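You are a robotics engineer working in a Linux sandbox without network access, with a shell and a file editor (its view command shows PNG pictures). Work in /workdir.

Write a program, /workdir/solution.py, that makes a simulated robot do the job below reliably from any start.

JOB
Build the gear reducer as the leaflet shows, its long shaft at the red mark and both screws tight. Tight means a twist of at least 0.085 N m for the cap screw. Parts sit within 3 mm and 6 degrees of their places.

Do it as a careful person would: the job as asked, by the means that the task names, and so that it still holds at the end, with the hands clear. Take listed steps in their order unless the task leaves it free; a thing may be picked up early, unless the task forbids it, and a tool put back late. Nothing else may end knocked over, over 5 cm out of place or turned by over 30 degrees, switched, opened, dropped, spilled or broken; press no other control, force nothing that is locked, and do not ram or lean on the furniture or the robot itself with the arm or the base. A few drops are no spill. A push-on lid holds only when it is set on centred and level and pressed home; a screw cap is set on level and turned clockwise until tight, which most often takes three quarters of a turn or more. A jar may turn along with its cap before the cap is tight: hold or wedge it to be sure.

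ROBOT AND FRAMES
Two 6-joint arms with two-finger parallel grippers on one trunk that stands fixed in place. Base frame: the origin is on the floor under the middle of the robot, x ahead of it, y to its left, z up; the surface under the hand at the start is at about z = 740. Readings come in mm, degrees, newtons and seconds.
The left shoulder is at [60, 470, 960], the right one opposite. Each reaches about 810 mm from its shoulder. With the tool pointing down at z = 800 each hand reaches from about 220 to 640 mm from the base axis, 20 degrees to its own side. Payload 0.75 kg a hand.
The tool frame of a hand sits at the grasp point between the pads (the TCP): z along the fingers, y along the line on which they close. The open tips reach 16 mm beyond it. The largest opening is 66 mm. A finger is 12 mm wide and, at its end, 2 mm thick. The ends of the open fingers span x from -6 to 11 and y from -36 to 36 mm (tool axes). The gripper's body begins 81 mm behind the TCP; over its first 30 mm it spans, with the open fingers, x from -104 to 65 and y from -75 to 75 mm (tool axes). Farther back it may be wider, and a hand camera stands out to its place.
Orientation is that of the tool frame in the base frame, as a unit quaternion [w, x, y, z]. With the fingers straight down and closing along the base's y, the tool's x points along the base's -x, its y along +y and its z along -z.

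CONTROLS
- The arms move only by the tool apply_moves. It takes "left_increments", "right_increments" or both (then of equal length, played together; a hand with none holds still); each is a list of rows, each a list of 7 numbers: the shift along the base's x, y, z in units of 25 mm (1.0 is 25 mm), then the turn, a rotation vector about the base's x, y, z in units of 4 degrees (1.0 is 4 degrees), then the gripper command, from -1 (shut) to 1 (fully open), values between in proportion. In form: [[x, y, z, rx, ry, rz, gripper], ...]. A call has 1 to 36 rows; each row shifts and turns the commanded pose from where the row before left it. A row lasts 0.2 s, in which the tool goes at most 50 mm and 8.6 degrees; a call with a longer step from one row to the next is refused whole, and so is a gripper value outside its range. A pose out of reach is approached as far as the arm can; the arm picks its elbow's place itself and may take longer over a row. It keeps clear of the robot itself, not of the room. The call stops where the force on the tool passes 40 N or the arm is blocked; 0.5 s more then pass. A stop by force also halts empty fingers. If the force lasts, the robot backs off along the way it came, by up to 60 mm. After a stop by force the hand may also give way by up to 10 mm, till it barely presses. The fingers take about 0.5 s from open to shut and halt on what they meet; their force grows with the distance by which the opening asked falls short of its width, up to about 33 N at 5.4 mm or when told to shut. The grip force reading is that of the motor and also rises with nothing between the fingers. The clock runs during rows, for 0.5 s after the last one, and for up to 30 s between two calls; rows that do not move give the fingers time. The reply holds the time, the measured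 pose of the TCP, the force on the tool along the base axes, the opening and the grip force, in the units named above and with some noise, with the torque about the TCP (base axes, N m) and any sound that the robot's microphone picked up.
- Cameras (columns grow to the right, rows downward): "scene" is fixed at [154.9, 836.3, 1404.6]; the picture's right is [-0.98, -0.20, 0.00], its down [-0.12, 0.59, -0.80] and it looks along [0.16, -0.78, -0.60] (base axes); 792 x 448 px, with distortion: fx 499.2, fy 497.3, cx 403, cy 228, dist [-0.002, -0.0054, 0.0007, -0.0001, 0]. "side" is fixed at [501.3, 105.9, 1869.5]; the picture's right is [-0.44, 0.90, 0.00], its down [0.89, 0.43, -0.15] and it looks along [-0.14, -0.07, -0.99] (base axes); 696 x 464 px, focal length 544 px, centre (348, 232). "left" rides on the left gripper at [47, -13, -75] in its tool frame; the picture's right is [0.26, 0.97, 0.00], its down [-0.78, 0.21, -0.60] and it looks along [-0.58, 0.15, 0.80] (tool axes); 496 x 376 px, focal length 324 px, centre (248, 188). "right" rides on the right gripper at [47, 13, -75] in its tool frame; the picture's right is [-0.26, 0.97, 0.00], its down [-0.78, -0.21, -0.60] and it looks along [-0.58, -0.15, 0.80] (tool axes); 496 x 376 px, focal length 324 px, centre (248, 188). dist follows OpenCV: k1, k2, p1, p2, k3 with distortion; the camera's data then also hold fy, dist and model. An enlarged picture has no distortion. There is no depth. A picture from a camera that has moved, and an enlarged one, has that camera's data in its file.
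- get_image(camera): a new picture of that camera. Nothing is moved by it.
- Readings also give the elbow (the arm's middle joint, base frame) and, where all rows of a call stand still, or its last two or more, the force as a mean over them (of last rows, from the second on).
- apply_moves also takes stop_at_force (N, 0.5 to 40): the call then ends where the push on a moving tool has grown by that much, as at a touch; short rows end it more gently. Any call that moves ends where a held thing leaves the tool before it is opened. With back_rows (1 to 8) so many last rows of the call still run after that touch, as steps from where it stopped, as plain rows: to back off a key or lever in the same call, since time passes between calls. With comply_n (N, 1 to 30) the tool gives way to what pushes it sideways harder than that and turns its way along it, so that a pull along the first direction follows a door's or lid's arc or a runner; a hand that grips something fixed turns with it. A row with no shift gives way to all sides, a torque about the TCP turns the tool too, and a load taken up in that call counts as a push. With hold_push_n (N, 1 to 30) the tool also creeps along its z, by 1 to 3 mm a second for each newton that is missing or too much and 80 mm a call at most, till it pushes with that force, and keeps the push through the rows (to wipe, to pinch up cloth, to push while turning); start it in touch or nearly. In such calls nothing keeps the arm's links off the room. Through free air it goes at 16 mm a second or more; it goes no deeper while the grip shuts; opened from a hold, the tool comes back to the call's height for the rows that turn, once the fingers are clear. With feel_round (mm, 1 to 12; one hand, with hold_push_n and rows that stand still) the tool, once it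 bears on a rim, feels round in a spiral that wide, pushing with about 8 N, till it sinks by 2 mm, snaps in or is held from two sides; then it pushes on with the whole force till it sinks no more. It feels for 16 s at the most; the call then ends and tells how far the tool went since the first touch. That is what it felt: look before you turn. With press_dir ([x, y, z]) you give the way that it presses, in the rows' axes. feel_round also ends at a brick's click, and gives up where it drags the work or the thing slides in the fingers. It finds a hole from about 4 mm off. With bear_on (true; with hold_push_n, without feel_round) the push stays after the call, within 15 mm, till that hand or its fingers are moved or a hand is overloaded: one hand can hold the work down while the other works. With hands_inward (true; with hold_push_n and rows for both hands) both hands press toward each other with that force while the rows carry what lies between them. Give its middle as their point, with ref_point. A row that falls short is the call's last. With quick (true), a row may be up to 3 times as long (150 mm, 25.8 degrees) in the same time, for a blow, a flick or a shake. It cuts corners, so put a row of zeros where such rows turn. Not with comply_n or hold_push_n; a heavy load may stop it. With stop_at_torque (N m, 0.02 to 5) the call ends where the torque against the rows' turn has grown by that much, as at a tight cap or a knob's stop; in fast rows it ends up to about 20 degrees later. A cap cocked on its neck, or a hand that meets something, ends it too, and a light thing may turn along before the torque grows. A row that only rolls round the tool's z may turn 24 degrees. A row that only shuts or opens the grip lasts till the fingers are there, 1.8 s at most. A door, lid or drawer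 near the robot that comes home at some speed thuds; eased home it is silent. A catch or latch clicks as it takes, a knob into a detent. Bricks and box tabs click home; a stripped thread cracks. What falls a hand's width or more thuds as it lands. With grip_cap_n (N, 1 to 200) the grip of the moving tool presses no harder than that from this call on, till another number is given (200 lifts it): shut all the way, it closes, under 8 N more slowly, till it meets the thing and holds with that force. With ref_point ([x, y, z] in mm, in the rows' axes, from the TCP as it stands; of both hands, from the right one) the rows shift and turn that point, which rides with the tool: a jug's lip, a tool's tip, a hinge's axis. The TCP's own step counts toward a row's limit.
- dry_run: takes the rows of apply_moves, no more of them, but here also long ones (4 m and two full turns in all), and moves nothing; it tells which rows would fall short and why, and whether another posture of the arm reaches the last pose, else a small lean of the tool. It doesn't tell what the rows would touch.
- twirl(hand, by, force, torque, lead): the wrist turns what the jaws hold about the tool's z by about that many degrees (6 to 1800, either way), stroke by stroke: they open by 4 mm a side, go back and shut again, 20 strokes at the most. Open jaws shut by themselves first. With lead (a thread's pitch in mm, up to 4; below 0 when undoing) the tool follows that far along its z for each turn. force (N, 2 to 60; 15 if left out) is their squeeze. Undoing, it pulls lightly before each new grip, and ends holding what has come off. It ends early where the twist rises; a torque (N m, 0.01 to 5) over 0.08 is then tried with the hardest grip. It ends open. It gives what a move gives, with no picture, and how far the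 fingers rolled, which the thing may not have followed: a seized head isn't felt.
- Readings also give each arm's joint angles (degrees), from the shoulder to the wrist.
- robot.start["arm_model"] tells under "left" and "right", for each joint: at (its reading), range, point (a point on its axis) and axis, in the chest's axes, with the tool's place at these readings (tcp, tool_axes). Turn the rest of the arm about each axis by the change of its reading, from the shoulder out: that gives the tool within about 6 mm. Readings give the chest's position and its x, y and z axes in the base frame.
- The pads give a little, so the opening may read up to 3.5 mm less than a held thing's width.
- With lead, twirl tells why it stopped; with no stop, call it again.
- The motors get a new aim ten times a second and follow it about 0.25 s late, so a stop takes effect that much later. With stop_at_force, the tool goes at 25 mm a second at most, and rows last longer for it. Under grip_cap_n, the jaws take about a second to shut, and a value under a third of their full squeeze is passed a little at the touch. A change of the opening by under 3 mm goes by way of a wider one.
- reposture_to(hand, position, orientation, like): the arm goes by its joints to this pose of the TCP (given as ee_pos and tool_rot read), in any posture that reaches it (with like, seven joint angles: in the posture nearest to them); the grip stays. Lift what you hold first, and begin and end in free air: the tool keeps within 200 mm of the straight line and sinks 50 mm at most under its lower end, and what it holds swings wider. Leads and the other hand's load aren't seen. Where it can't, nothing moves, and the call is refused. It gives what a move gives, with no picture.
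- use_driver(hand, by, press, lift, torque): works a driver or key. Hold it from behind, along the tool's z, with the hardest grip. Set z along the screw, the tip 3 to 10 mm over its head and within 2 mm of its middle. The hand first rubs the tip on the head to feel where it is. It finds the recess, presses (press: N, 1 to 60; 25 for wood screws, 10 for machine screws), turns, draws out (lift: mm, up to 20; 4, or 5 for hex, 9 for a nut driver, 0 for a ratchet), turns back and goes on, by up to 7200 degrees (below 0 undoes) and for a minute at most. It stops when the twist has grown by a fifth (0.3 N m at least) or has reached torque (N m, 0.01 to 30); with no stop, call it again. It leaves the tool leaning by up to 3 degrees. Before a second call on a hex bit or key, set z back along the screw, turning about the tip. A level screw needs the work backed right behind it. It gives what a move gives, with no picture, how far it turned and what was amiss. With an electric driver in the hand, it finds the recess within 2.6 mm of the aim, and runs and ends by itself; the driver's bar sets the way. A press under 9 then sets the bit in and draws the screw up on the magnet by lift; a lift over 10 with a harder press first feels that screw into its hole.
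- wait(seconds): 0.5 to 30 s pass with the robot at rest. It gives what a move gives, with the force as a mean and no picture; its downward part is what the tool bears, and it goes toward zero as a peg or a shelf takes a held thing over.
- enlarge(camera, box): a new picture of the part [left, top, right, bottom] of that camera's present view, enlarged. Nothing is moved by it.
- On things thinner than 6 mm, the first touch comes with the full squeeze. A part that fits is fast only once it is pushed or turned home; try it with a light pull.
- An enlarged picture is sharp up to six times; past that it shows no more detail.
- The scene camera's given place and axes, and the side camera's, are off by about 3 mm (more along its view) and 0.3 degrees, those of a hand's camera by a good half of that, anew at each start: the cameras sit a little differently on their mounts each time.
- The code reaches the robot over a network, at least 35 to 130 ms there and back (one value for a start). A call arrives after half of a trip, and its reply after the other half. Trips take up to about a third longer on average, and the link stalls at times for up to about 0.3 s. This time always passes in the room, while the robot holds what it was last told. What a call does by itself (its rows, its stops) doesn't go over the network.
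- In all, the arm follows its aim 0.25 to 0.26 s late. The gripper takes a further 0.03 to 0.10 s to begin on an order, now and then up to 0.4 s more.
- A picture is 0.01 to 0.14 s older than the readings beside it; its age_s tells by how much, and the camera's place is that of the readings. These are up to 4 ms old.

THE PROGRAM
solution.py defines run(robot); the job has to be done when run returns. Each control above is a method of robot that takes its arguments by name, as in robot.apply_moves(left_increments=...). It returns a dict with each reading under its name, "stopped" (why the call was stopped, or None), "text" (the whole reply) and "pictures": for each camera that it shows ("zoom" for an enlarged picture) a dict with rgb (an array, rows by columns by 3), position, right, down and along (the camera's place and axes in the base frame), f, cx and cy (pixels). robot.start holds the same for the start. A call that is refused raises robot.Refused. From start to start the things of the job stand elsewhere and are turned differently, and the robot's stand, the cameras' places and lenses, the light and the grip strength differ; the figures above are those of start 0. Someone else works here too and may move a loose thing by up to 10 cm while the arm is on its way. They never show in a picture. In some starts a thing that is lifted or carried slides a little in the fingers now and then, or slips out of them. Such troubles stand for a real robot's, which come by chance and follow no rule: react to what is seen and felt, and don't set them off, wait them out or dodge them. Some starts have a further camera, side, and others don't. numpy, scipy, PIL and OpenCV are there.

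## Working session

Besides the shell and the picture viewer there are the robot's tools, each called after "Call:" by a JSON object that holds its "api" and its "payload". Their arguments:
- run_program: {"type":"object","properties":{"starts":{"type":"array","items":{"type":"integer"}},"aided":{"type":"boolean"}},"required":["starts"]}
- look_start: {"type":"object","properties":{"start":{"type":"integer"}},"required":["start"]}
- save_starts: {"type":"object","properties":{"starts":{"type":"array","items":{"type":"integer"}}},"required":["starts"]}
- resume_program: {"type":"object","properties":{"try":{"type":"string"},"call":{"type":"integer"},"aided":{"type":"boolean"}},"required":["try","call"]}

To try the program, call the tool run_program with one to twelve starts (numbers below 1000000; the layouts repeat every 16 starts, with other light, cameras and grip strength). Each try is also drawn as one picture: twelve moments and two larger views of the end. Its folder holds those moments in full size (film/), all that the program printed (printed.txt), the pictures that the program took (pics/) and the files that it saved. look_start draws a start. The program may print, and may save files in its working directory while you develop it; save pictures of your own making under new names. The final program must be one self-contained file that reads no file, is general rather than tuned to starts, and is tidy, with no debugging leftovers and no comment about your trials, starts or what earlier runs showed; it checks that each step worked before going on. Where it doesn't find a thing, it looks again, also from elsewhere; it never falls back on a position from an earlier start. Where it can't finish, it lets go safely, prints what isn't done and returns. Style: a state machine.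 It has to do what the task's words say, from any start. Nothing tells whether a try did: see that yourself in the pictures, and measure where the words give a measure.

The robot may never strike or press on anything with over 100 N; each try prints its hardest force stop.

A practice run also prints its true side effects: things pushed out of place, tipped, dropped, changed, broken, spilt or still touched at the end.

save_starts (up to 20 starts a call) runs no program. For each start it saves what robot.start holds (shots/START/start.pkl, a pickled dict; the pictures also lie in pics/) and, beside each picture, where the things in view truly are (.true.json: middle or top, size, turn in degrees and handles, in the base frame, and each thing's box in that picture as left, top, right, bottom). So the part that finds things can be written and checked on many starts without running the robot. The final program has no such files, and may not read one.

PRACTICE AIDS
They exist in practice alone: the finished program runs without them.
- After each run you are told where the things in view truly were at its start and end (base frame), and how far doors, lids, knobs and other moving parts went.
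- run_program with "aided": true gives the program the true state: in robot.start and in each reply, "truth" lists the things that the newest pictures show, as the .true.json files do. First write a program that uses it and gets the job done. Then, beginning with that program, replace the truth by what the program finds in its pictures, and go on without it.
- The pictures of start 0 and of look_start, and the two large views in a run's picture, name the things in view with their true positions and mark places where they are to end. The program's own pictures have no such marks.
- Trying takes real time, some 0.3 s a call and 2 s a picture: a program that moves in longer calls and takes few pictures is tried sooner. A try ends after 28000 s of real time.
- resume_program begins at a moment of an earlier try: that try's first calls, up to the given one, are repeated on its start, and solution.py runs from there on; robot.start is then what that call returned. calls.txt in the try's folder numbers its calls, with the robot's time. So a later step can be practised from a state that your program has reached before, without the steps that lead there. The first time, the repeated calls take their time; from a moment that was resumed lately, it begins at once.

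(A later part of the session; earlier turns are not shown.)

```bash
cd /workdir; cat src/30_edges.py src/40_shapes.py
```

```text
# ---------------------------------------------------------------- fitting edge models to pictures
# An edge sample is a row of twelve numbers: point, tangent, outward direction, and the change of colour
# that is expected on going outward (zeros for any change).

ANY, LIGHTER, DARKER = np.zeros(3), np.full(3, 0.577), np.full(3, -0.577)
OFF_RED, OFF_GREEN = np.array([-0.82, 0.41, 0.41]), np.array([0.75, -0.65, -0.1])
OFF_BLUE, OFF_YELLOW = np.array([0.5, 0.3, -0.8]), np.array([-0.55, -0.25, 0.8])


def samples(points, tangents, outward, change):
    return np.hstack(np.broadcast_arrays(np.asarray(points, float), tangents, outward, change))


def segment(a, b, outward, change, count):
    a, b = np.asarray(a, float), np.asarray(b, float)
    share = (np.arange(count)[:, None] + 1) / (count + 1)
    return samples(a + (b - a) * share, (b - a) / norm(b - a), outward, change)


def circle(radius, z, change, count=32, x=0.0, y=0.0):
    out = np.c_[unit(np.arange(count) * 360 / count), np.zeros(count)]
    return samples(radius * out + [x, y, z], np.cross([0, 0, 1], out), out, change)


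def flanks(eye, radius, z0, z1, change, count=8, x=0.0, y=0.0):
    """The two straight outlines of a cylinder."""
    toward = eye[:2] - [x, y]
    heading = np.degrees(np.arctan2(toward[1], toward[0]))
    spread = np.degrees(np.arccos(min(radius / max(norm(toward), 1e-6), 1)))
    return np.vstack([segment([*(radius * out + [x, y]), z0], [*(radius * out + [x, y]), z1], [*out, 0], change, count)
                      for out in unit([heading - spread, heading + spread])])


def contour(eye, outline, z0, z1, change, step=5.0, hole=False):
    """The outline of an upright prism or hole: its foot where the wall faces the eye, elsewhere its top."""
    side = np.roll(outline, -1, axis=0) - outline
    length = norm(side, axis=1)
    counts = np.ceil(length / step).astype(int)
    index = np.repeat(np.arange(len(outline)), counts)
    share = (np.arange(len(index)) - np.repeat(np.cumsum(counts) - counts, counts) + 1) / (counts[index] + 1)
    points, along = outline[index] + side[index] * share[:, None], (side / length[:, None])[index]
    out = along[:, ::-1] * ([-1, 1] if hole else [1, -1])
    z = np.where(((eye[:2] - points) * out).sum(1) > 0, z0, z1)
    return samples(np.c_[points, z], np.c_[along, 0 * z], np.c_[out, 0 * z], change)


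def cylinder_outline(eye, radius, z0, z1, change, count=32):
    return contour(eye, polygon(radius / np.cos(np.pi / count), count), z0, z1, change, 99)


def far_arc(eye, radius, z, change, count):
    edges = circle(radius, z, change, 2 * count)
    return edges[((eye - edges[:, :3]) * edges[:, 6:9]).sum(1) < 0]


def moved(T, edges):
    return np.hstack([carry(T, edges[:, :3]), edges[:, 3:6] @ T[:3, :3].T, edges[:, 6:9] @ T[:3, :3].T, edges[:, 9:]])


def unhidden(points, eye, bodies, margin):
    """Which points are in plain view; bodies are pairs of a pose and a solid."""
    seen = np.ones(len(points), bool)
    for T, solid in bodies:
        back = inv(T)
        seen &= ~solid.hides(carry(back, points), carry(back, [eye])[0], margin)
    return seen


class View:
    """A picture with its camera's pose and the bodies that may stand in its way."""

    def __init__(self, picture, T, screens=()):
        self.T, self.screens = T, list(screens)
        self.rgb = picture["rgb"]
        self.focal, self.centre = picture["f"], np.array([picture["cx"], picture["cy"]]) - 0.5
        self.size = np.array(self.rgb.shape[1::-1])
        self.smooth = cv2.GaussianBlur(self.rgb.astype(np.float32), (0, 0), 0.7)

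    def project(self, points):
        """Pixels of points given in the camera's frame."""
        return points[..., :2] / np.maximum(points[..., 2:], 1e-3) * self.focal + self.centre

    def pixels(self, points):
        return self.project(carry(inv(self.T), points))

    def inside(self, pixels, border=3):
        return ((pixels > border) & (pixels < self.size - 1 - border)).all(-1)

    def rays(self, pixels):
        pixels = np.asarray(pixels, float)
        return np.concatenate([(pixels - self.centre) / self.focal, np.ones(pixels.shape[:-1] + (1,))], -1) @ self.T[:3, :3].T

    def on_level(self, pixels, z):
        rays = self.rays(pixels)
        return self.T[:3, 3] + rays * (z - self.T[2, 3]) / np.minimum(rays[..., 2:], -1e-6)

    def colours(self, pixels):
        pixels = pixels.astype(np.float32)
        return cv2.remap(self.smooth, pixels[..., 0], pixels[..., 1], cv2.INTER_LINEAR, borderMode=cv2.BORDER_REPLICATE)

    def normals(self, T, edges):
        """Pixels and outward pixel directions of the edges of a model whose pose in the camera's frame is T."""
        pixels = self.project(carry(T, edges[:, :3]))
        along, out = (self.project(carry(T, edges[:, :3] + 0.05 * edges[:, k:k + 3])) - pixels for k in (3, 6))
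        normal = along[..., ::-1] * [-1, 1] / (norm(along, axis=-1, keepdims=True) + 1e-12)
        return pixels, normal * np.where((normal * out).sum(-1, keepdims=True) < 0, -1, 1)

    def search(self, T, edges, reach):
        """Looks across each edge, up to reach pixels; returns the pixels found, the normals and the contrasts."""
        pixels, normal = self.normals(T, edges)
        offsets = np.arange(-np.ceil(reach) - 1.5, np.ceil(reach) + 1.6, 0.5)
        across = pixels[:, None] + normal[:, None] * offsets[:, None]
        along = (normal[:, ::-1] * [1, -1])[:, None]
        profile = sum(self.colours(across + along * k) for k in (-1, 0, 1)) / 3
        strength, offsets = contrast(profile[:, 3:] - profile[:, :-3], edges[:, None, 9:]), offsets[2:-1] - 0.25
        left, middle, right = strength[:, :-2], strength[:, 1:-1], strength[:, 2:]
        peaks = np.where((middle >= left) & (middle >= right), np.sqrt(np.maximum(middle, 0)), 0)
        best = np.arange(len(edges)), np.argmax(peaks * np.exp(-0.5 * (offsets[1:-1] / reach) ** 2), 1)
        fraction = 0.5 * (left - right)[best] / np.minimum((left - 2 * middle + right)[best], -1e-6)
        offset = offsets[1:-1][best[1]] + 0.5 * np.clip(fraction, -1, 1)
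        return pixels + normal * offset[:, None], normal, peaks[best] ** 2


def contrast(step, change):
    return np.where(change.any(-1), (step * change).sum(-1), norm(step, axis=-1) * 0.8)


class Match:
    """A model laid over a picture: its pose, the share of its edges that were found, and how sure the pose is."""

    def __init__(self, T, quality=0.0, count=0, information=None):
        self.pose, self.quality, self.count, self.information = T, quality, count, information


def visible_edges(view, model, T, others):
    eye = carry(inv(T), [view.T[:3, 3]])[0]
    edges = model.edges(eye)
    edges = edges[unhidden(edges[:, :3], eye, model.bodies(), -0.45)]
    points = carry(T, edges[:, :3])
    return edges[view.inside(view.pixels(points)) & unhidden(points, view.T[:3, 3], view.screens + others, 0.8)]


def slide(view, model, T, span, others):
    """Slides the model in its own level, by up to span, to where its edges meet most contrast; gives score and pose."""
    edges = visible_edges(view, model, T, others)
    if len(edges) < 10:
        return 0.0, T
    edges = edges[np.linspace(0, len(edges) - 1, min(len(edges), 150)).astype(int)]
    local = inv(view.T) @ T
    _, normal = view.normals(local, edges)
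    scale = view.focal / carry(local, edges[:, :3])[:, 2].mean()
    step = max(min(span / 8, model.grain), 1.2 / scale)
    line = np.arange(-np.ceil(span / step), np.ceil(span / step) + 1) * step
    shifts = np.stack(np.meshgrid(line, line, 0.0), -1).reshape(-1, 1, 3)
    pixels = view.project(carry(local, edges[:, :3] + shifts))
    across = normal * max(1.5, 0.7 * step * scale)
    found = contrast(view.colours(pixels + across) - view.colours(pixels - across), edges[:, 9:])
    scores = np.sqrt(np.clip(found, 0, 60)).mean(1) - 0.3 * (norm(shifts[:, 0], axis=1) / max(span, step)) ** 2
    return scores.max(), T @ pose(p=shifts[scores.argmax(), 0])


def refine(view, model, T, guess, spread, others, pivot):
    """Draws the model's edges onto those of the picture; spread says how far it may lie from the guess."""
    centre = shift(z=pivot)
    prior = np.diag(1 / np.where([1, 1, model.period, 1, 1, 1], spread, 0.01) ** 2)
    for stage, reach in enumerate((1.6, 1.6, 1.0, 0.6, 0.4, 0.4)):
        if stage in (0, 2):
            edges = visible_edges(view, model, T, others)
        if len(edges) < 10:
            return Match(T)
        scale = view.focal / carry(inv(view.T) @ T, edges[:, :3])[:, 2].mean()
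        reach = max(reach * model.grain * scale, 5 * reach)
        noise = np.hypot(0.45, 0.1 * scale)
        found, normal, strength = view.search(inv(view.T) @ T, edges, reach)
        for _ in range(4):
            local = inv(view.T) @ T
            points = carry(local, edges[:, :3])
            miss = ((found - view.project(points)) * normal).sum(1)
            pull = np.c_[normal, -(normal * points[:, :2]).sum(1) / points[:, 2]] * view.focal / points[:, 2:] @ local[:3, :3]
            slopes = np.c_[np.radians(np.cross(edges[:, :3] - centre[:3, 3], pull)), pull]
            weight = np.clip(strength / 12, 0, 1) / (1 + (miss / max(noise, reach / 3)) ** 2) / noise ** 2
            information = (slopes.T * weight) @ slopes * min(1, 40 / len(edges))
            step = np.linalg.solve(information + prior, (slopes.T * weight) @ miss * min(1, 40 / len(edges))
                                   - prior @ to_twist(inv(guess @ centre) @ T @ centre))
            T = T @ centre @ from_twist(step) @ inv(centre)
    good = (np.abs(miss) < 2 * noise) & (strength > 5)
    return Match(T, good.mean(), good.sum(), information)


def fit(view, model, guess, spread, span=0.0, turns=(0.0,), others=(), pivot=0.0):
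    """The best match of the model near the guess, tried at these turns about its axis."""
    others = list(others)
    starts = sorted((slide(view, model, guess @ spin(turn), span, others) + (turn,) for turn in turns), key=lambda s: -s[0])
    return max((refine(view, model, T, guess @ spin(turn), spread, others, pivot) for _, T, turn in starts[:2]),
               key=lambda match: match.quality)


# ---------------------------------------------------------------- the shapes of the things
# Each shape stands on its origin with z up.

class Shape:
    name = ""
    period = 0.0     # the turn after which it looks the same; 0 if it is round
    grain = 1.2      # about half the distance between its edges
    height = 0.0
    radius = 0.0     # of its footprint
    solids = ()
    width = 0.0      # between the fingers
    pinch = 0.0      # the height at which it is gripped

    def bodies(self):
        return [(np.eye(4), solid) for solid in self.solids]

    def turns(self):
        """The turns at which to try it when nothing is known of its turn."""
        step = np.degrees(1.5 * self.grain / self.radius)
        return np.linspace(0, self.period, int(self.period / step) + 1, endpoint=False)


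class Base(Shape):
    """The red mark lies at -x."""
    name, period, grain, height, radius = "base", 360.0, 2.5, 92.0, 144.0
    plate, seats, posts = 14.0, (-60.0, 0.0, 60.0), (-118.0, 118.0)
    solids = [block(-135, 135, -50, 50, 0, 15)] + [cylinder(8, 15, 92, x) for x in posts]

    def edges(self, eye):
        pockets = [contour(eye, rectangle(x - 24.7, x + 24.7, -29.75, 29.75), 15, 18, LIGHTER, 6, True) for x in self.seats]
        tops = [circle(r, 92, change, 12, x) for x in self.posts for r, change in ((2.7, LIGHTER), (7.85, DARKER))]
        return np.vstack(pockets + tops + [contour(eye, rectangle(-95.4, 95.4, -36.85, 36.85), 15, 18, LIGHTER, 6),
                                           contour(eye, rectangle(-131.1, -101.1, -46, -18), 15.2, 15.2, OFF_RED, 5)])


class Housing(Shape):
    period, radius, pinch = 180.0, 35.0, 12.5

    def __init__(self, colour, change, height, boss):
        self.name, self.change, self.height, self.boss = colour + " housing", change, height, boss
        self.width = 2 * boss
        self.solids = [prism(rounded(29, 24, 7.7), 0, 4.4), cylinder(boss, 4.4, height)]

    def edges(self, eye):
        return np.vstack([contour(eye, rounded(29, 24, 7.7), 0, 4.4, self.change, 3.5),
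                          circle(14.58, self.height, ANY), circle(self.boss - 0.82, self.height, ANY)])


class Bearing(Shape):
    name, grain, height, radius, width, pinch = "bearing", 0.8, 12.0, 13.0, 26.0, 9.5
    solids = [cylinder(13, 0, 12)]

    def edges(self, eye):
        return np.vstack([circle(10.85, 12, OFF_RED), circle(7.2, 12, -OFF_RED, 24), circle(12.65, 12, DARKER),
                          circle(5.6, 12, LIGHTER, 20)])


class Shaft(Shape):
    radius, width, pinch = 8.0, 12.0, 53.0

    def __init__(self, name, collar, height, change):
        self.name, self.collar, self.height, self.change = name + " shaft", collar, height, change
        self.solids = [cylinder(4.8, 0, 16), cylinder(8, 16, collar), cylinder(6.3, collar, 67), cylinder(4.8, 67, 80)]
        if height > 81:
            self.solids.append(cylinder(3.9, 80, height - 1))

    def edges(self, eye):
        edges = [cylinder_outline(eye, 8, 16, self.collar - 0.4, self.change, 20), flanks(eye, 4.8, 1, 16, self.change, 4),
                 flanks(eye, 6.45, self.collar, 66, self.change, 10), flanks(eye, 4.8, 67, 79, self.change, 5)]
        if self.collar > 20:
            edges.append(flanks(eye, 8, 16, self.collar, self.change, 6))
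        tip, top = (3.95, self.height - 1) if self.height > 81 else (4.8, 79.2)
        if self.height > 81:
            edges.append(flanks(eye, tip, 82, top, self.change, 5))
        return np.vstack(edges + [far_arc(eye, tip, top, self.change, 8), circle(2.9, self.height, ANY, 12)])


class Gear(Shape):
    grain, height, disc, hub, width, pinch = 0.9, 22.0, 10.0, 14.0, 28.0, 16.5

    def __init__(self, name, teeth, change):
        self.name, self.change, self.period, self.radius = name + " gear", change, 360 / teeth, teeth + 2.0
        tooth = [(-2.5, -2.0), (0, -1.4), (2, -0.55), (2, 0.55), (0, 1.4), (-2.5, 2.0)]
        self.outline = np.array([(teeth + out) * unit(k * self.period + np.degrees(side / teeth))
                                 for k in range(teeth) for out, side in tooth])
        self.solids = [cylinder(teeth + 2.3, 0, self.disc), cylinder(self.hub, self.disc, self.height)]

    def edges(self, eye):
        teeth = contour(eye, self.outline, self.disc, self.disc, ANY, 99)
        return np.vstack([teeth[np.isin(np.arange(len(teeth)) % 6, (1, 2, 3))], circle(self.hub - 0.6, self.height, ANY, 40)])


class Bar(Shape):
    name, period, grain, height, radius, width, pinch = "bridge bar", 180.0, 2.0, 10.0, 131.0, 28.0, 3.5
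    solids = [block(-130, 130, -14, 14, 0, 10)]

    def edges(self, eye):
        return np.vstack([contour(eye, rectangle(-130, 130, -14, 14), 10, 10, ANY, 6)]
                         + [circle(7, 10, OFF_YELLOW, 16, x) for x in Base.seats]
                         + [circle(3.3, 10, ANY, 10, x) for x in Base.posts])


class Screw(Shape):
    name, grain, radius, shank, height, width, pinch = "screw", 0.8, 5.0, 30.0, 36.0, 10.0, 32.5
    solids = [cylinder(3, 0, shank), cylinder(4.9, shank, height)]

    def edges(self, eye):
        return np.vstack([cylinder_outline(eye, 4.95, self.shank, self.height - 0.5, LIGHTER, 24),
                          flanks(eye, 4.95, self.shank, self.height - 0.5, LIGHTER, 3), circle(3.4, self.height, LIGHTER, 16),
                          cylinder_outline(eye, 2.95, 0.2, self.shank, LIGHTER, 20), flanks(eye, 2.95, 0, self.shank, LIGHTER, 10)])


class Wheel(Shape):
    name, height, radius, width, pinch = "hand wheel", 22.0, 21.0, 42.0, 14.5
    solids = [cylinder(9, 0, 10), cylinder(21, 10, 22)]

    def edges(self, eye):
        return np.vstack([cylinder_outline(eye, 20.9, 10.5, 21.5, OFF_GREEN, 48), circle(20.3, 22, ANY, 24)])


class Fixture(Shape):
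    """Something that only has to be kept clear of."""

    def __init__(self, name, radius, solids):
        self.name, self.radius, self.solids = name, radius, solids


class Assembly(Base):
    """The base with the things that sit on it; their poses count from the base."""
    grain = 1.5

    def __init__(self):
        self.things = []

    def bodies(self):
        return super().bodies() + [body for thing in self.things for body in thing.bodies()]

    def edges(self, eye):
        return np.vstack([super().edges(eye)] + [moved(thing.pose, thing.shape.edges(carry(inv(thing.pose), [eye])[0]))
                                                 for thing in self.things])


class Thing:
    def __init__(self, shape, T):
        self.shape, self.pose = shape, T

    def bodies(self):
        return [(self.pose @ T, solid) for T, solid in self.shape.bodies()]


BASE, BEARING, BAR, SCREW, WHEEL = Base(), Bearing(), Bar(), Screw(), Wheel()
BLUE_HOUSING, GREEN_HOUSING = Housing("blue", OFF_BLUE, 22.75, 18.6), Housing("green", OFF_GREEN, 19.65, 20.5)
LONG_SHAFT, SHORT_SHAFT = Shaft("long", 19.0, 98.0, ANY), Shaft("short", 19.0, 81.0, LIGHTER)
STEPPED_SHAFT = Shaft("stepped", 41.0, 81.0, OFF_YELLOW)
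SMALL_GEAR, LARGE_GEAR = Gear("small", 20, OFF_RED), Gear("large", 40, OFF_YELLOW)


# ---------------------------------------------------------------- the hand, in the tool frame

PINCH = np.array([3.0, 0.0, 14.0])  # where the fingers, which lean inward, meet a thing
FINGER = np.array([  # z, x from, x to, and inner and outer face counted from the tip's inner face
    [16, -2, 8, 0, 1.5], [0, -8, 13, 1, 7], [-20, -15, 19, 3, 15], [-35, -21, 25, 4, 23], [-50, -26, 32, 5.5, 27],
    [-72, -18, 22, 6, 27]])
PALM = ((-18, 23, -75, 75, -104, -72), (43, 67, -25, 25, -93, -69), (-104, -35, -23, 23, -125, -81),
        (-36, 36, -24, 24, -200, -100))
FINGER_SOLIDS = [Solid([[x, side * y, z] for z, *row in FINGER for x in row[:2] for y in row[2:]]) for side in (-1, 1)]


class Fingers(Shape):
    """The outline of the open fingers as the hand's own camera sees it."""
    period, grain = 360.0, 2.0

    def edges(self, eye):
        left = np.vstack([segment([7, 32.77, 16], [-1.47, 32.77, 16], [0, -1, 1], LIGHTER, 8),
                          segment([-1.47, 32.77, 16], [-14.21, 36.24, -20], [-1, 0, 0], LIGHTER, 12),
                          segment([8.06, 35.66, 16], [13.49, 46.28, -10], [1, 0, 0], LIGHTER, 12)])
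        return np.vstack([left, left * ([1, -1, 1] * 3 + [1, 1, 1])])


def finger_bodies(tool, opening):
    return [(tool @ shift(y=side * opening / 2), solid) for side, solid in zip((-1, 1), FINGER_SOLIDS)]


def box_points(x0, x1, y0, y1, z0, z1, step):
    axes = [np.linspace(a, b, int(np.ceil((b - a) / step)) + 1) for a, b in ((x0, x1), (y0, y1), (z0, z1))]
    points = np.stack(np.meshgrid(*axes), -1).reshape(-1, 3)
    return points[((points == [x0, y0, z0]) | (points == [x1, y1, z1])).any(1)]


def hand_points(opening, tips=True):
    """Points spread over the hand's surface."""
    points = [box_points(*box, 15) for box in PALM]
    points = [box[box[:, 2] >= box[:, 2].max() - 70] for box in points]
    for z in np.arange(16 if tips else 8, -72, -8):
        x0, x1, inner, outer = (np.interp(-z, -FINGER[:, 0], column) for column in FINGER.T[1:])
        ring = box_points(x0, x1, inner + opening / 2, outer + opening / 2, z, z, 12)
        points += [ring, ring * [1, -1, 1]]
    return np.vstack(points)
```

```bash
cd /workdir; cat src/50_bench.py src/60_plan.py src/70_fitting.py
```

```text
# ---------------------------------------------------------------- what is known of the bench, and moving over it

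DOWN = np.diag([-1.0, 1.0, -1.0])
TABLE = 740.0  # about; the calibration finds it
LOOSELY = (6, 6, 90, 60, 60, 40)  # how far a fit may turn (degrees) and shift (mm) from its guess
STANDING = (0.5, 0.5, 90, 20, 20, 1.0)
ERROR_SPREAD = np.array([1.5] * 3 + [2.5] * 3 + [0.2] * 3 + [1.5] * 3 + [0.5, 0.5, 0.1, 5, 5, 2])  # of Arm.errors


def hand_pose(point, heading, pitch, lean=0.0):
    """The tool with its pinch at the point, its camera looking toward heading and its fingers pitched that way."""
    R = rot(2, heading) @ rot(0, lean) @ rot(1, -np.asarray(pitch)) @ DOWN
    pinch = PINCH + np.clip(np.asarray(pitch)[..., None] / 10, -3.5, 3.5) * [1, 0, 0]  # toward the pads' lower corner
    return pose(R, point - (R @ pinch[..., None])[..., 0])


def grid(*axes):
    return [axis.ravel() for axis in np.meshgrid(*axes, indexing="ij")]


class Bench:
    def __init__(self, robot):
        self.robot = robot
        self.arms = [Arm(robot, "left"), Arm(robot, "right")]
        self.table = TABLE
        self.reducer = None
        self.things = []  # all that is known to stand on the table, the reducer included
        self.sightings, self.fingers = [], {}

    def bodies(self, without=()):
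        return [body for thing in self.things if thing not in without for body in thing.bodies()]

    def bearing_of(self, arm, point):
        return np.degrees(np.arctan2(point[1] - arm.shoulder[1], point[0] - arm.shoulder[0]))

    # ---- looking

    def look(self, arm, points=None):
        """A picture from the arm's camera, enlarged round the points if there are any."""
        if points is None:
            picture = self.robot.get_image(camera=arm.side)["pictures"][arm.side]
        else:
            whole = View(self.robot.start["pictures"][arm.side], arm.tool() @ arm.lens())
            pixels = np.clip(whole.pixels(points), 0, whole.size)
            half = whole.size * np.clip(((pixels.max(0) - pixels.min(0)) / whole.size).max(), 1 / 6, 1) / 2
            middle = np.clip((pixels.max(0) + pixels.min(0)) / 2, half, whole.size - half)
            box = np.r_[middle - half, middle + half].round(1).tolist()
            picture = self.robot.enlarge(camera=arm.side, box=box)["pictures"]["zoom"]
        joints = arm.inverse(camera_pose(picture) @ inv(arm.mount))
        tool = arm.at(joints)
        view = View(picture, tool @ arm.lens(), finger_bodies(tool, arm.opening()))
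        view.tool, view.joints = tool, joints
        return view

    def outline(self, thing, margin):
        corners = np.vstack([carry(T, solid.corners) for T, solid in thing.bodies()])
        return np.vstack([corners + step for step in np.c_[margin * unit([0, 90, 180, 270]), np.zeros(4)]])

    def note_sighting(self, arm, view, match, level=None):
        """Keeps a match for the calibration: of the base where it stood at first, or of anything at a known level."""
        slack = [0.12, 0.12, 0.12, 0.6, 0.6, 0.6] if level is None else [0.15, 0.15, 99, 999, 999, 0.6]
        covariance = inv(match.information + 1e-4 * np.eye(6)) + np.diag(slack) ** 2
        self.sightings.append((self.arms.index(arm), view.joints, inv(view.T) @ match.pose,
                               inv(np.linalg.cholesky(covariance)), np.nan if level is None else level))

    def note_fingers(self, arm, picture):
        """Measures, in a whole picture, where the camera sits with respect to the open fingers."""
        match = fit(View(picture, arm.mount), Fingers(), np.eye(4), (0.15, 0.15, 0.15, 2, 2, 2), 4)
        if match.quality > 0.8:
            covariance = inv(match.information + 1e-4 * np.eye(6)) + np.diag([0.1, 0.1, 0.1, 0.15, 0.15, 0.15]) ** 2
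            self.fingers[arm] = inv(arm.mount) @ match.pose, inv(np.linalg.cholesky(covariance))
            arm.errors[6:12] = to_twist(inv(arm.mount) @ inv(match.pose) @ arm.mount)

    def calibrate(self):
        """Finds the joints' zeros, the cameras' seats and the table's height from all sightings; gives the base's pose."""
        sides, joints, seen, weights, levels = (np.array(column) for column in zip(*self.sightings))
        fixed = np.isnan(levels)

        def places(x):
            found = np.zeros_like(seen)
            for k, arm in enumerate(self.arms):
                arm.errors, own = x[18 * k:18 * k + 18], sides == k
                found[own] = arm.at(joints[own]) @ arm.lens() @ seen[own]
            return found

        def misses(x):
            found = places(x)
            ought = upright(np.c_[found[:, :2, 3], x[38] + levels], yaw_of(found))
            ought[fixed] = upright(x[36:39], x[39])
            seats = [weight @ to_twist(arm.lens() @ fingers) for arm, (fingers, weight) in self.fingers.items()]
            return np.r_[x[:36] / np.tile(ERROR_SPREAD, 2), (x[38] - TABLE) / 2,
                         (weights @ to_twist(inv(ought) @ found)[..., None]).ravel(), np.ravel(seats)]

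        x = np.concatenate([arm.errors for arm in self.arms])
        first = places(x)[0]
        x = least_squares(misses, np.r_[x, first[:2, 3], self.table, yaw_of(first)], loss="soft_l1", f_scale=2.0).x
        places(x)
        self.table = x[38]
        if len(sides) >= 12: say("calibrated", len(sides), x[:18], x[18:36], x[36:], np.sqrt(np.mean(misses(x)[37:] ** 2)))  #dev
        return upright(x[36:39], x[39])

    # ---- moving

    def clearance(self, tools, points, without=(), limit=40.0):
        """For each tool pose, how near the points (tool frame) come to the table or to a thing."""
        world = carry(tools, points)
        nearest = np.minimum(world[..., 2] - self.table, limit)
        for T, solid in self.bodies(without):
            corners = carry(T, solid.corners)
            near = ((world > corners.min(0) - limit) & (world < corners.max(0) + limit)).all(-1)
            nearest[near] = np.minimum(nearest[near], solid.depth(carry(inv(T), world[near])))
        return nearest.min(-1)

    def moving_points(self, arm):
        points = hand_points(max(arm.opening(), arm.grip))
        if arm.load:
            points = np.vstack([points] + [carry(arm.in_hand, solid.corners * [k, 1, 1])
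                                           for solid in arm.load.shape.solids for k in np.linspace(0, 1, 8)])
        return points

    def travel(self, arm, goal):
        """Takes the tool to the goal, in an arch as high as it takes to pass over the things."""
        start, end = arm.joints(arm.tool()), arm.joints(goal)
        share = np.linspace(0, 1, 25)[:, None]
        level = arm.at(start + (end - start) * share)
        points = self.moving_points(arm)
        ends = self.clearance(level[[0, -1]], points)
        along = np.r_[0, np.cumsum(norm(np.diff(level[:, :3, 3], axis=0), axis=1))]
        wanted = np.minimum(25, np.minimum(ends[0] - 1 + along / 3, ends[1] - 1 + (along[-1] - along) / 3))
        options = []
        for top in self.table + np.arange(0, 300, 25):
            tools = level.copy()
            tools[:, 2, 3] = np.maximum(tools[:, 2, 3], top)
            path = arm.joints(tools)
            path[:, 2] = np.maximum(path[:, 2], min(start[2], end[2], 24))
            spare = (self.clearance(arm.at(path), points) - wanted).min()
            options.append((min(spare, 0), -top, path))
            if spare >= 0:
                break
        path = max(options, key=lambda option: option[:2])[2]
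        rise, fall = (np.linspace(a, b, 5) for a, b in ((start, path[0]), (path[-1], end)))
        stopped = arm.follow(np.vstack([rise[1:], path[1:], fall[1:]]), 25.0 if arm.load else 35.0)
        if stopped or max(o[0] for o in options) < -2: say("travel", arm.side, goal[:3, 3], max(o[:2] for o in options), stopped or "")  #dev
        if stopped:
            raise Setback("the %s hand was stopped on its way" % arm.side)

    def park(self, arm):
        """Takes the arm out to its own side, high over the table."""
        goal = hand_pose(np.r_[arm.shoulder[0] + 300, arm.shoulder[1] * 1.1, self.table + 240], 0, 0)
        if norm(arm.tool()[:3, 3] - goal[:3, 3]) > 40:
            self.travel(arm, goal)

    def make_way_for(self, arm):
        for other in self.arms:
            if other is not arm:
                self.park(other)

    def viewpoints(self, arm, point, distances, pitches, turns, leans=(0,), room=30.0):
        """The tool poses, of those asked for, from which the camera sees the point over the fingers and the hand is free."""
        distance, pitch, turn, lean = grid(distances, pitches, turns, leans)
        tools = hand_pose(np.zeros(3), self.bearing_of(arm, point) + turn, pitch, lean)
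        sight = arm.mount[:3, 3] + (arm.mount[:3, :3] @ [0, -0.25, 0.97]) * distance[:, None]
        tools[:, :3, 3] = point - (tools[:, :3, :3] @ sight[..., None])[..., 0]
        tools = tools[arm.ease(tools) > 5]
        return tools[self.clearance(tools, self.moving_points(arm), limit=room + 1) > room]


# ---------------------------------------------------------------- the leaflet's steps, and how to hold things for them

class Step:
    """A shape's place on the base. Catches are the levels at which it may hang on its way down, each with its cure."""

    def __init__(self, shape, along, level, catches, yaw=0.0, play=2.5):
        self.shape, self.place = shape, upright([along, 0, level], yaw)
        self.catches = [(height - level, cure) for height, cure in catches]
        self.entry = self.catches[0][0]
        self.play = play  # it is let go at most this far above its place


def leaflet():
    first, middle, last = Base.seats
    housings = list(zip((BLUE_HOUSING, GREEN_HOUSING, BLUE_HOUSING), Base.seats))
    foot, lower, upper, bar = 24.0, 43.0, 65.0, Base.height
    long, short, hexagon = (foot + LONG_SHAFT.height, "feel"), (foot + SHORT_SHAFT.height, "feel"), (foot + 64.5, "roll")
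    return ([Step(shape, x, Base.plate, [(18, "tilt")], 90, 1.8) for shape, x in housings]
            + [Step(BEARING, x, 28, [(Base.plate + shape.height, "tilt")], play=shape.height - 16.5) for shape, x in housings]
            + [Step(shape, x, foot, [(40, "feel")]) for shape, x in zip((LONG_SHAFT, SHORT_SHAFT, STEPPED_SHAFT), Base.seats)]
            + [Step(SMALL_GEAR, first, lower, [long, short, hexagon]),
               Step(LARGE_GEAR, middle, lower, [short, hexagon, (lower + 8, "roll")]),
               Step(SMALL_GEAR, middle, upper, [short, hexagon]),
               Step(LARGE_GEAR, last, upper, [short, hexagon, (upper + 8, "roll")]),
               Step(BAR, 0, bar, [long, short])]
            + [Step(SCREW, x, bar + BAR.height - SCREW.shank, [(bar + BAR.height, "feel"), (bar, "feel")], play=9) for x in Base.posts]
            + [Step(WHEEL, first, short[0], [(long[0] - 1, "roll")])])


PITCHES, HEADINGS = np.arange(-35, 51, 5.0), np.arange(0, 360, 10.0)
GAP, RELEASE_GAP = 8.0, 4.0  # between each open finger and the thing


def hand_on(shape, T, heading, pitch):
    """The tool on a thing at T; the heading counts from the thing's own turn."""
    return T @ hand_pose(np.array([0, 0, shape.pinch]), heading, pitch)


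def grip_costs(bench, arm, shape, T, rise, points, without=()):
    """How awkward it is to have the hand on a thing at T, and up to rise above it, by pitch (rows) and heading."""
    pitch, heading = grid(PITCHES, HEADINGS)
    tools = hand_on(shape, T, heading, pitch)
    ease = np.minimum(arm.ease(tools), arm.ease(shift(z=rise) @ tools))
    usable = (ease > 0) & ((heading % 180 == 0) | (shape is not BAR))
    costs = np.full(len(tools), np.inf)
    if usable.any():
        room = bench.clearance(tools[usable], points, without, 12)
        askew = wrap(heading + yaw_of(T) - bench.bearing_of(arm, T[:3, 3]))[usable]
        costs[usable] = np.where(room < 1.5, np.inf, (pitch[usable] / 25) ** 2 + (askew / 80) ** 2
                                 + np.maximum(0, 2 - ease[usable] / 10) ** 2 + np.maximum(0, 3 - room / 3) ** 2 / 2)
    return costs.reshape(len(PITCHES), len(HEADINGS))


class Leg:
    """One arm takes a thing from one pose to another, at one pitch."""

    def __init__(self, arm, shape, taking, putting, turns_freely):
        if turns_freely:
            total = taking[:, :, None] + putting[:, None, :]
        else:
            total = np.where((HEADINGS[:, None] - HEADINGS) % 180 == 0, taking[:, :, None] + putting[:, None, :], np.inf)
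        row, take, put = np.unravel_index(total.argmin(), total.shape)
        self.arm, self.cost = arm, total.min()
        self.pitch, self.take, self.put = PITCHES[row], HEADINGS[take], HEADINGS[put]


# ---------------------------------------------------------------- fitting a held thing into its place

def about(point, T):
    """The motion T carried out about the point."""
    return pose(p=point) @ T @ pose(p=-np.asarray(point))


def free_turns(bench, arm, tool, axis, limit, points, room=1.0):
    """How far, clockwise (negative) and the other way, the tool can swing about an upright axis."""
    ends = []
    for sign in (-1, 1):
        turns = sign * np.arange(0, limit + 1, 5.0)
        tools = about(axis, spin(turns)) @ tool
        clearance = bench.clearance(tools, points, limit=10)
        fine = (arm.ease(tools) > 0) & (clearance > min(room, clearance[0] - 0.5))
        ends.append(turns[max(np.argmin(np.r_[fine, False]) - 1, 0)])
    return ends


class Fitting:
    """Takes what the arm holds down into the place P, past the catches of its step."""

    def __init__(self, bench, arm, step, P):
        self.bench, self.arm, self.step, self.shape, self.P = bench, arm, step, step.shape, P

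    def where(self):
        """Turn and shift of the held thing from its place."""
        return to_twist(inv(self.P) @ self.arm.tool() @ self.arm.in_hand)

    def height(self):
        return self.where()[5]

    def tool_for(self, T):
        return self.P @ T @ inv(self.arm.in_hand)

    def move(self, T, speed, **options):
        self.arm.line(self.tool_for(T), speed, free=False, **options)
        if "left the tool" in (self.arm.reply["stopped"] or ""):
            raise Setback("the %s slipped from the fingers" % self.shape.name)

    def tilt(self, level, attempt):
        """Dips the near side of its rim in first, draws it against the wall there, and rights it."""
        toward = carry(inv(self.P), [self.arm.shoulder])[0, :2]
        if self.shape.period:
            low, way, angle, dip = np.sign(toward) * [26.7, 21.7], np.sign(toward) * [0.64, 0.77], 6.5, 4.0
        else:
            low, way, angle, dip = self.shape.radius * toward / norm(toward), toward / norm(toward), 9.0, 2.5

        def at(lean, along, z):
            return shift(*along * way, level + z) @ about([*low, 0], from_twist([-lean * way[1], lean * way[0], 0, 0, 0, 0]))

        self.arm.line(self.tool_for(at(angle, -3.5, 7)), 7)
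        self.arm.settle(self.tool_for(at(angle, -3.5, 2)), 1.2)
        log = []  #dev
        for waypoint in ((angle, -3.5, -dip - 1), (angle, 2.5, -dip - 1.5), (0, 2, -dip - 2.5)):
            self.move(at(*waypoint), 1.6, turn=1.6)
            log += [self.where(), self.arm.force()]  #dev
        say("   tilt", way, *log)  #dev

    def feel(self, level, attempt):
        """Goes straight in, and feels round for the hole if that fails."""
        aside = 0.9 * unit(137.5 * attempt) * min(attempt, 1)
        self.arm.line(self.tool_for(shift(*aside, level + 5)), 7)
        if level == self.step.entry:
            self.arm.settle(self.tool_for(shift(*aside, level + 2.5)), 0.8)
        before = self.where()  #dev
        self.move(shift(*aside, level - 4), 2)
        say("   straight", before, self.where(), self.arm.force())  #dev
        if self.height() > level - 2.2:
            self.arm.press([np.eye(4)] * 3, 6, feel_round=3 + min(attempt, 2))
            say("   felt", self.where(), self.arm.reply["stopped"], self.arm.reply["text"].split("chest axes")[-1][55:330].replace("\n", "|"))  #dev

    def roll(self, level, attempt):
        """Turns it under a light push till the hexagon or the teeth engage."""
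        axis = self.P[:3, 3]
        back, ahead = free_turns(self.bench, self.arm, self.tool_for(shift(z=level)), axis, 55, hand_points(self.shape.width, False), 3)
        if attempt:
            self.arm.line(self.tool_for(shift(z=level + 4) @ spin(self.where()[2])), 4)
            self.arm.line(self.tool_for(shift(z=level + 4) @ spin(min(ahead, 25))), 7)
            self.P, back = self.P @ spin(min(ahead, 25)), back - min(ahead, 25)
        elif self.height() > level + 6:
            self.move(shift(z=level + 4), 6)
        before = self.where()  #dev
        self.move(shift(z=level - 3.5), 2)
        say("   straight", before, self.where(), self.arm.force())  #dev
        if self.height() > level - 2.2:
            turn = max(back, -55) if -back >= min(ahead, 25) or attempt else ahead
            self.arm.press(about(axis, spin(np.linspace(0, turn, 11)[1:])), 3)
            say("   rolled", turn, self.where(), self.arm.reply["stopped"])  #dev
            self.P = self.P @ spin(self.where()[2])

    def run(self):
        for level, cure in self.step.catches:
            for attempt in range(5):
                if self.height() < level - 2.2:
                    break
                getattr(self, cure)(level, attempt)
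            if self.height() >= level - 2.2:
                raise Setback("the %s hangs %.0f mm above its place" % (self.shape.name, self.height()))
        while self.height() > self.step.play:
            before = self.height()
            self.move(shift(z=max(before - 9, -2.5)), 4)
            say("   down", self.where(), self.arm.force())  #dev
            if self.height() > max(before - 1.5, self.step.play):
                raise Setback("the %s sticks %.0f mm above its place" % (self.shape.name, self.height()))
```

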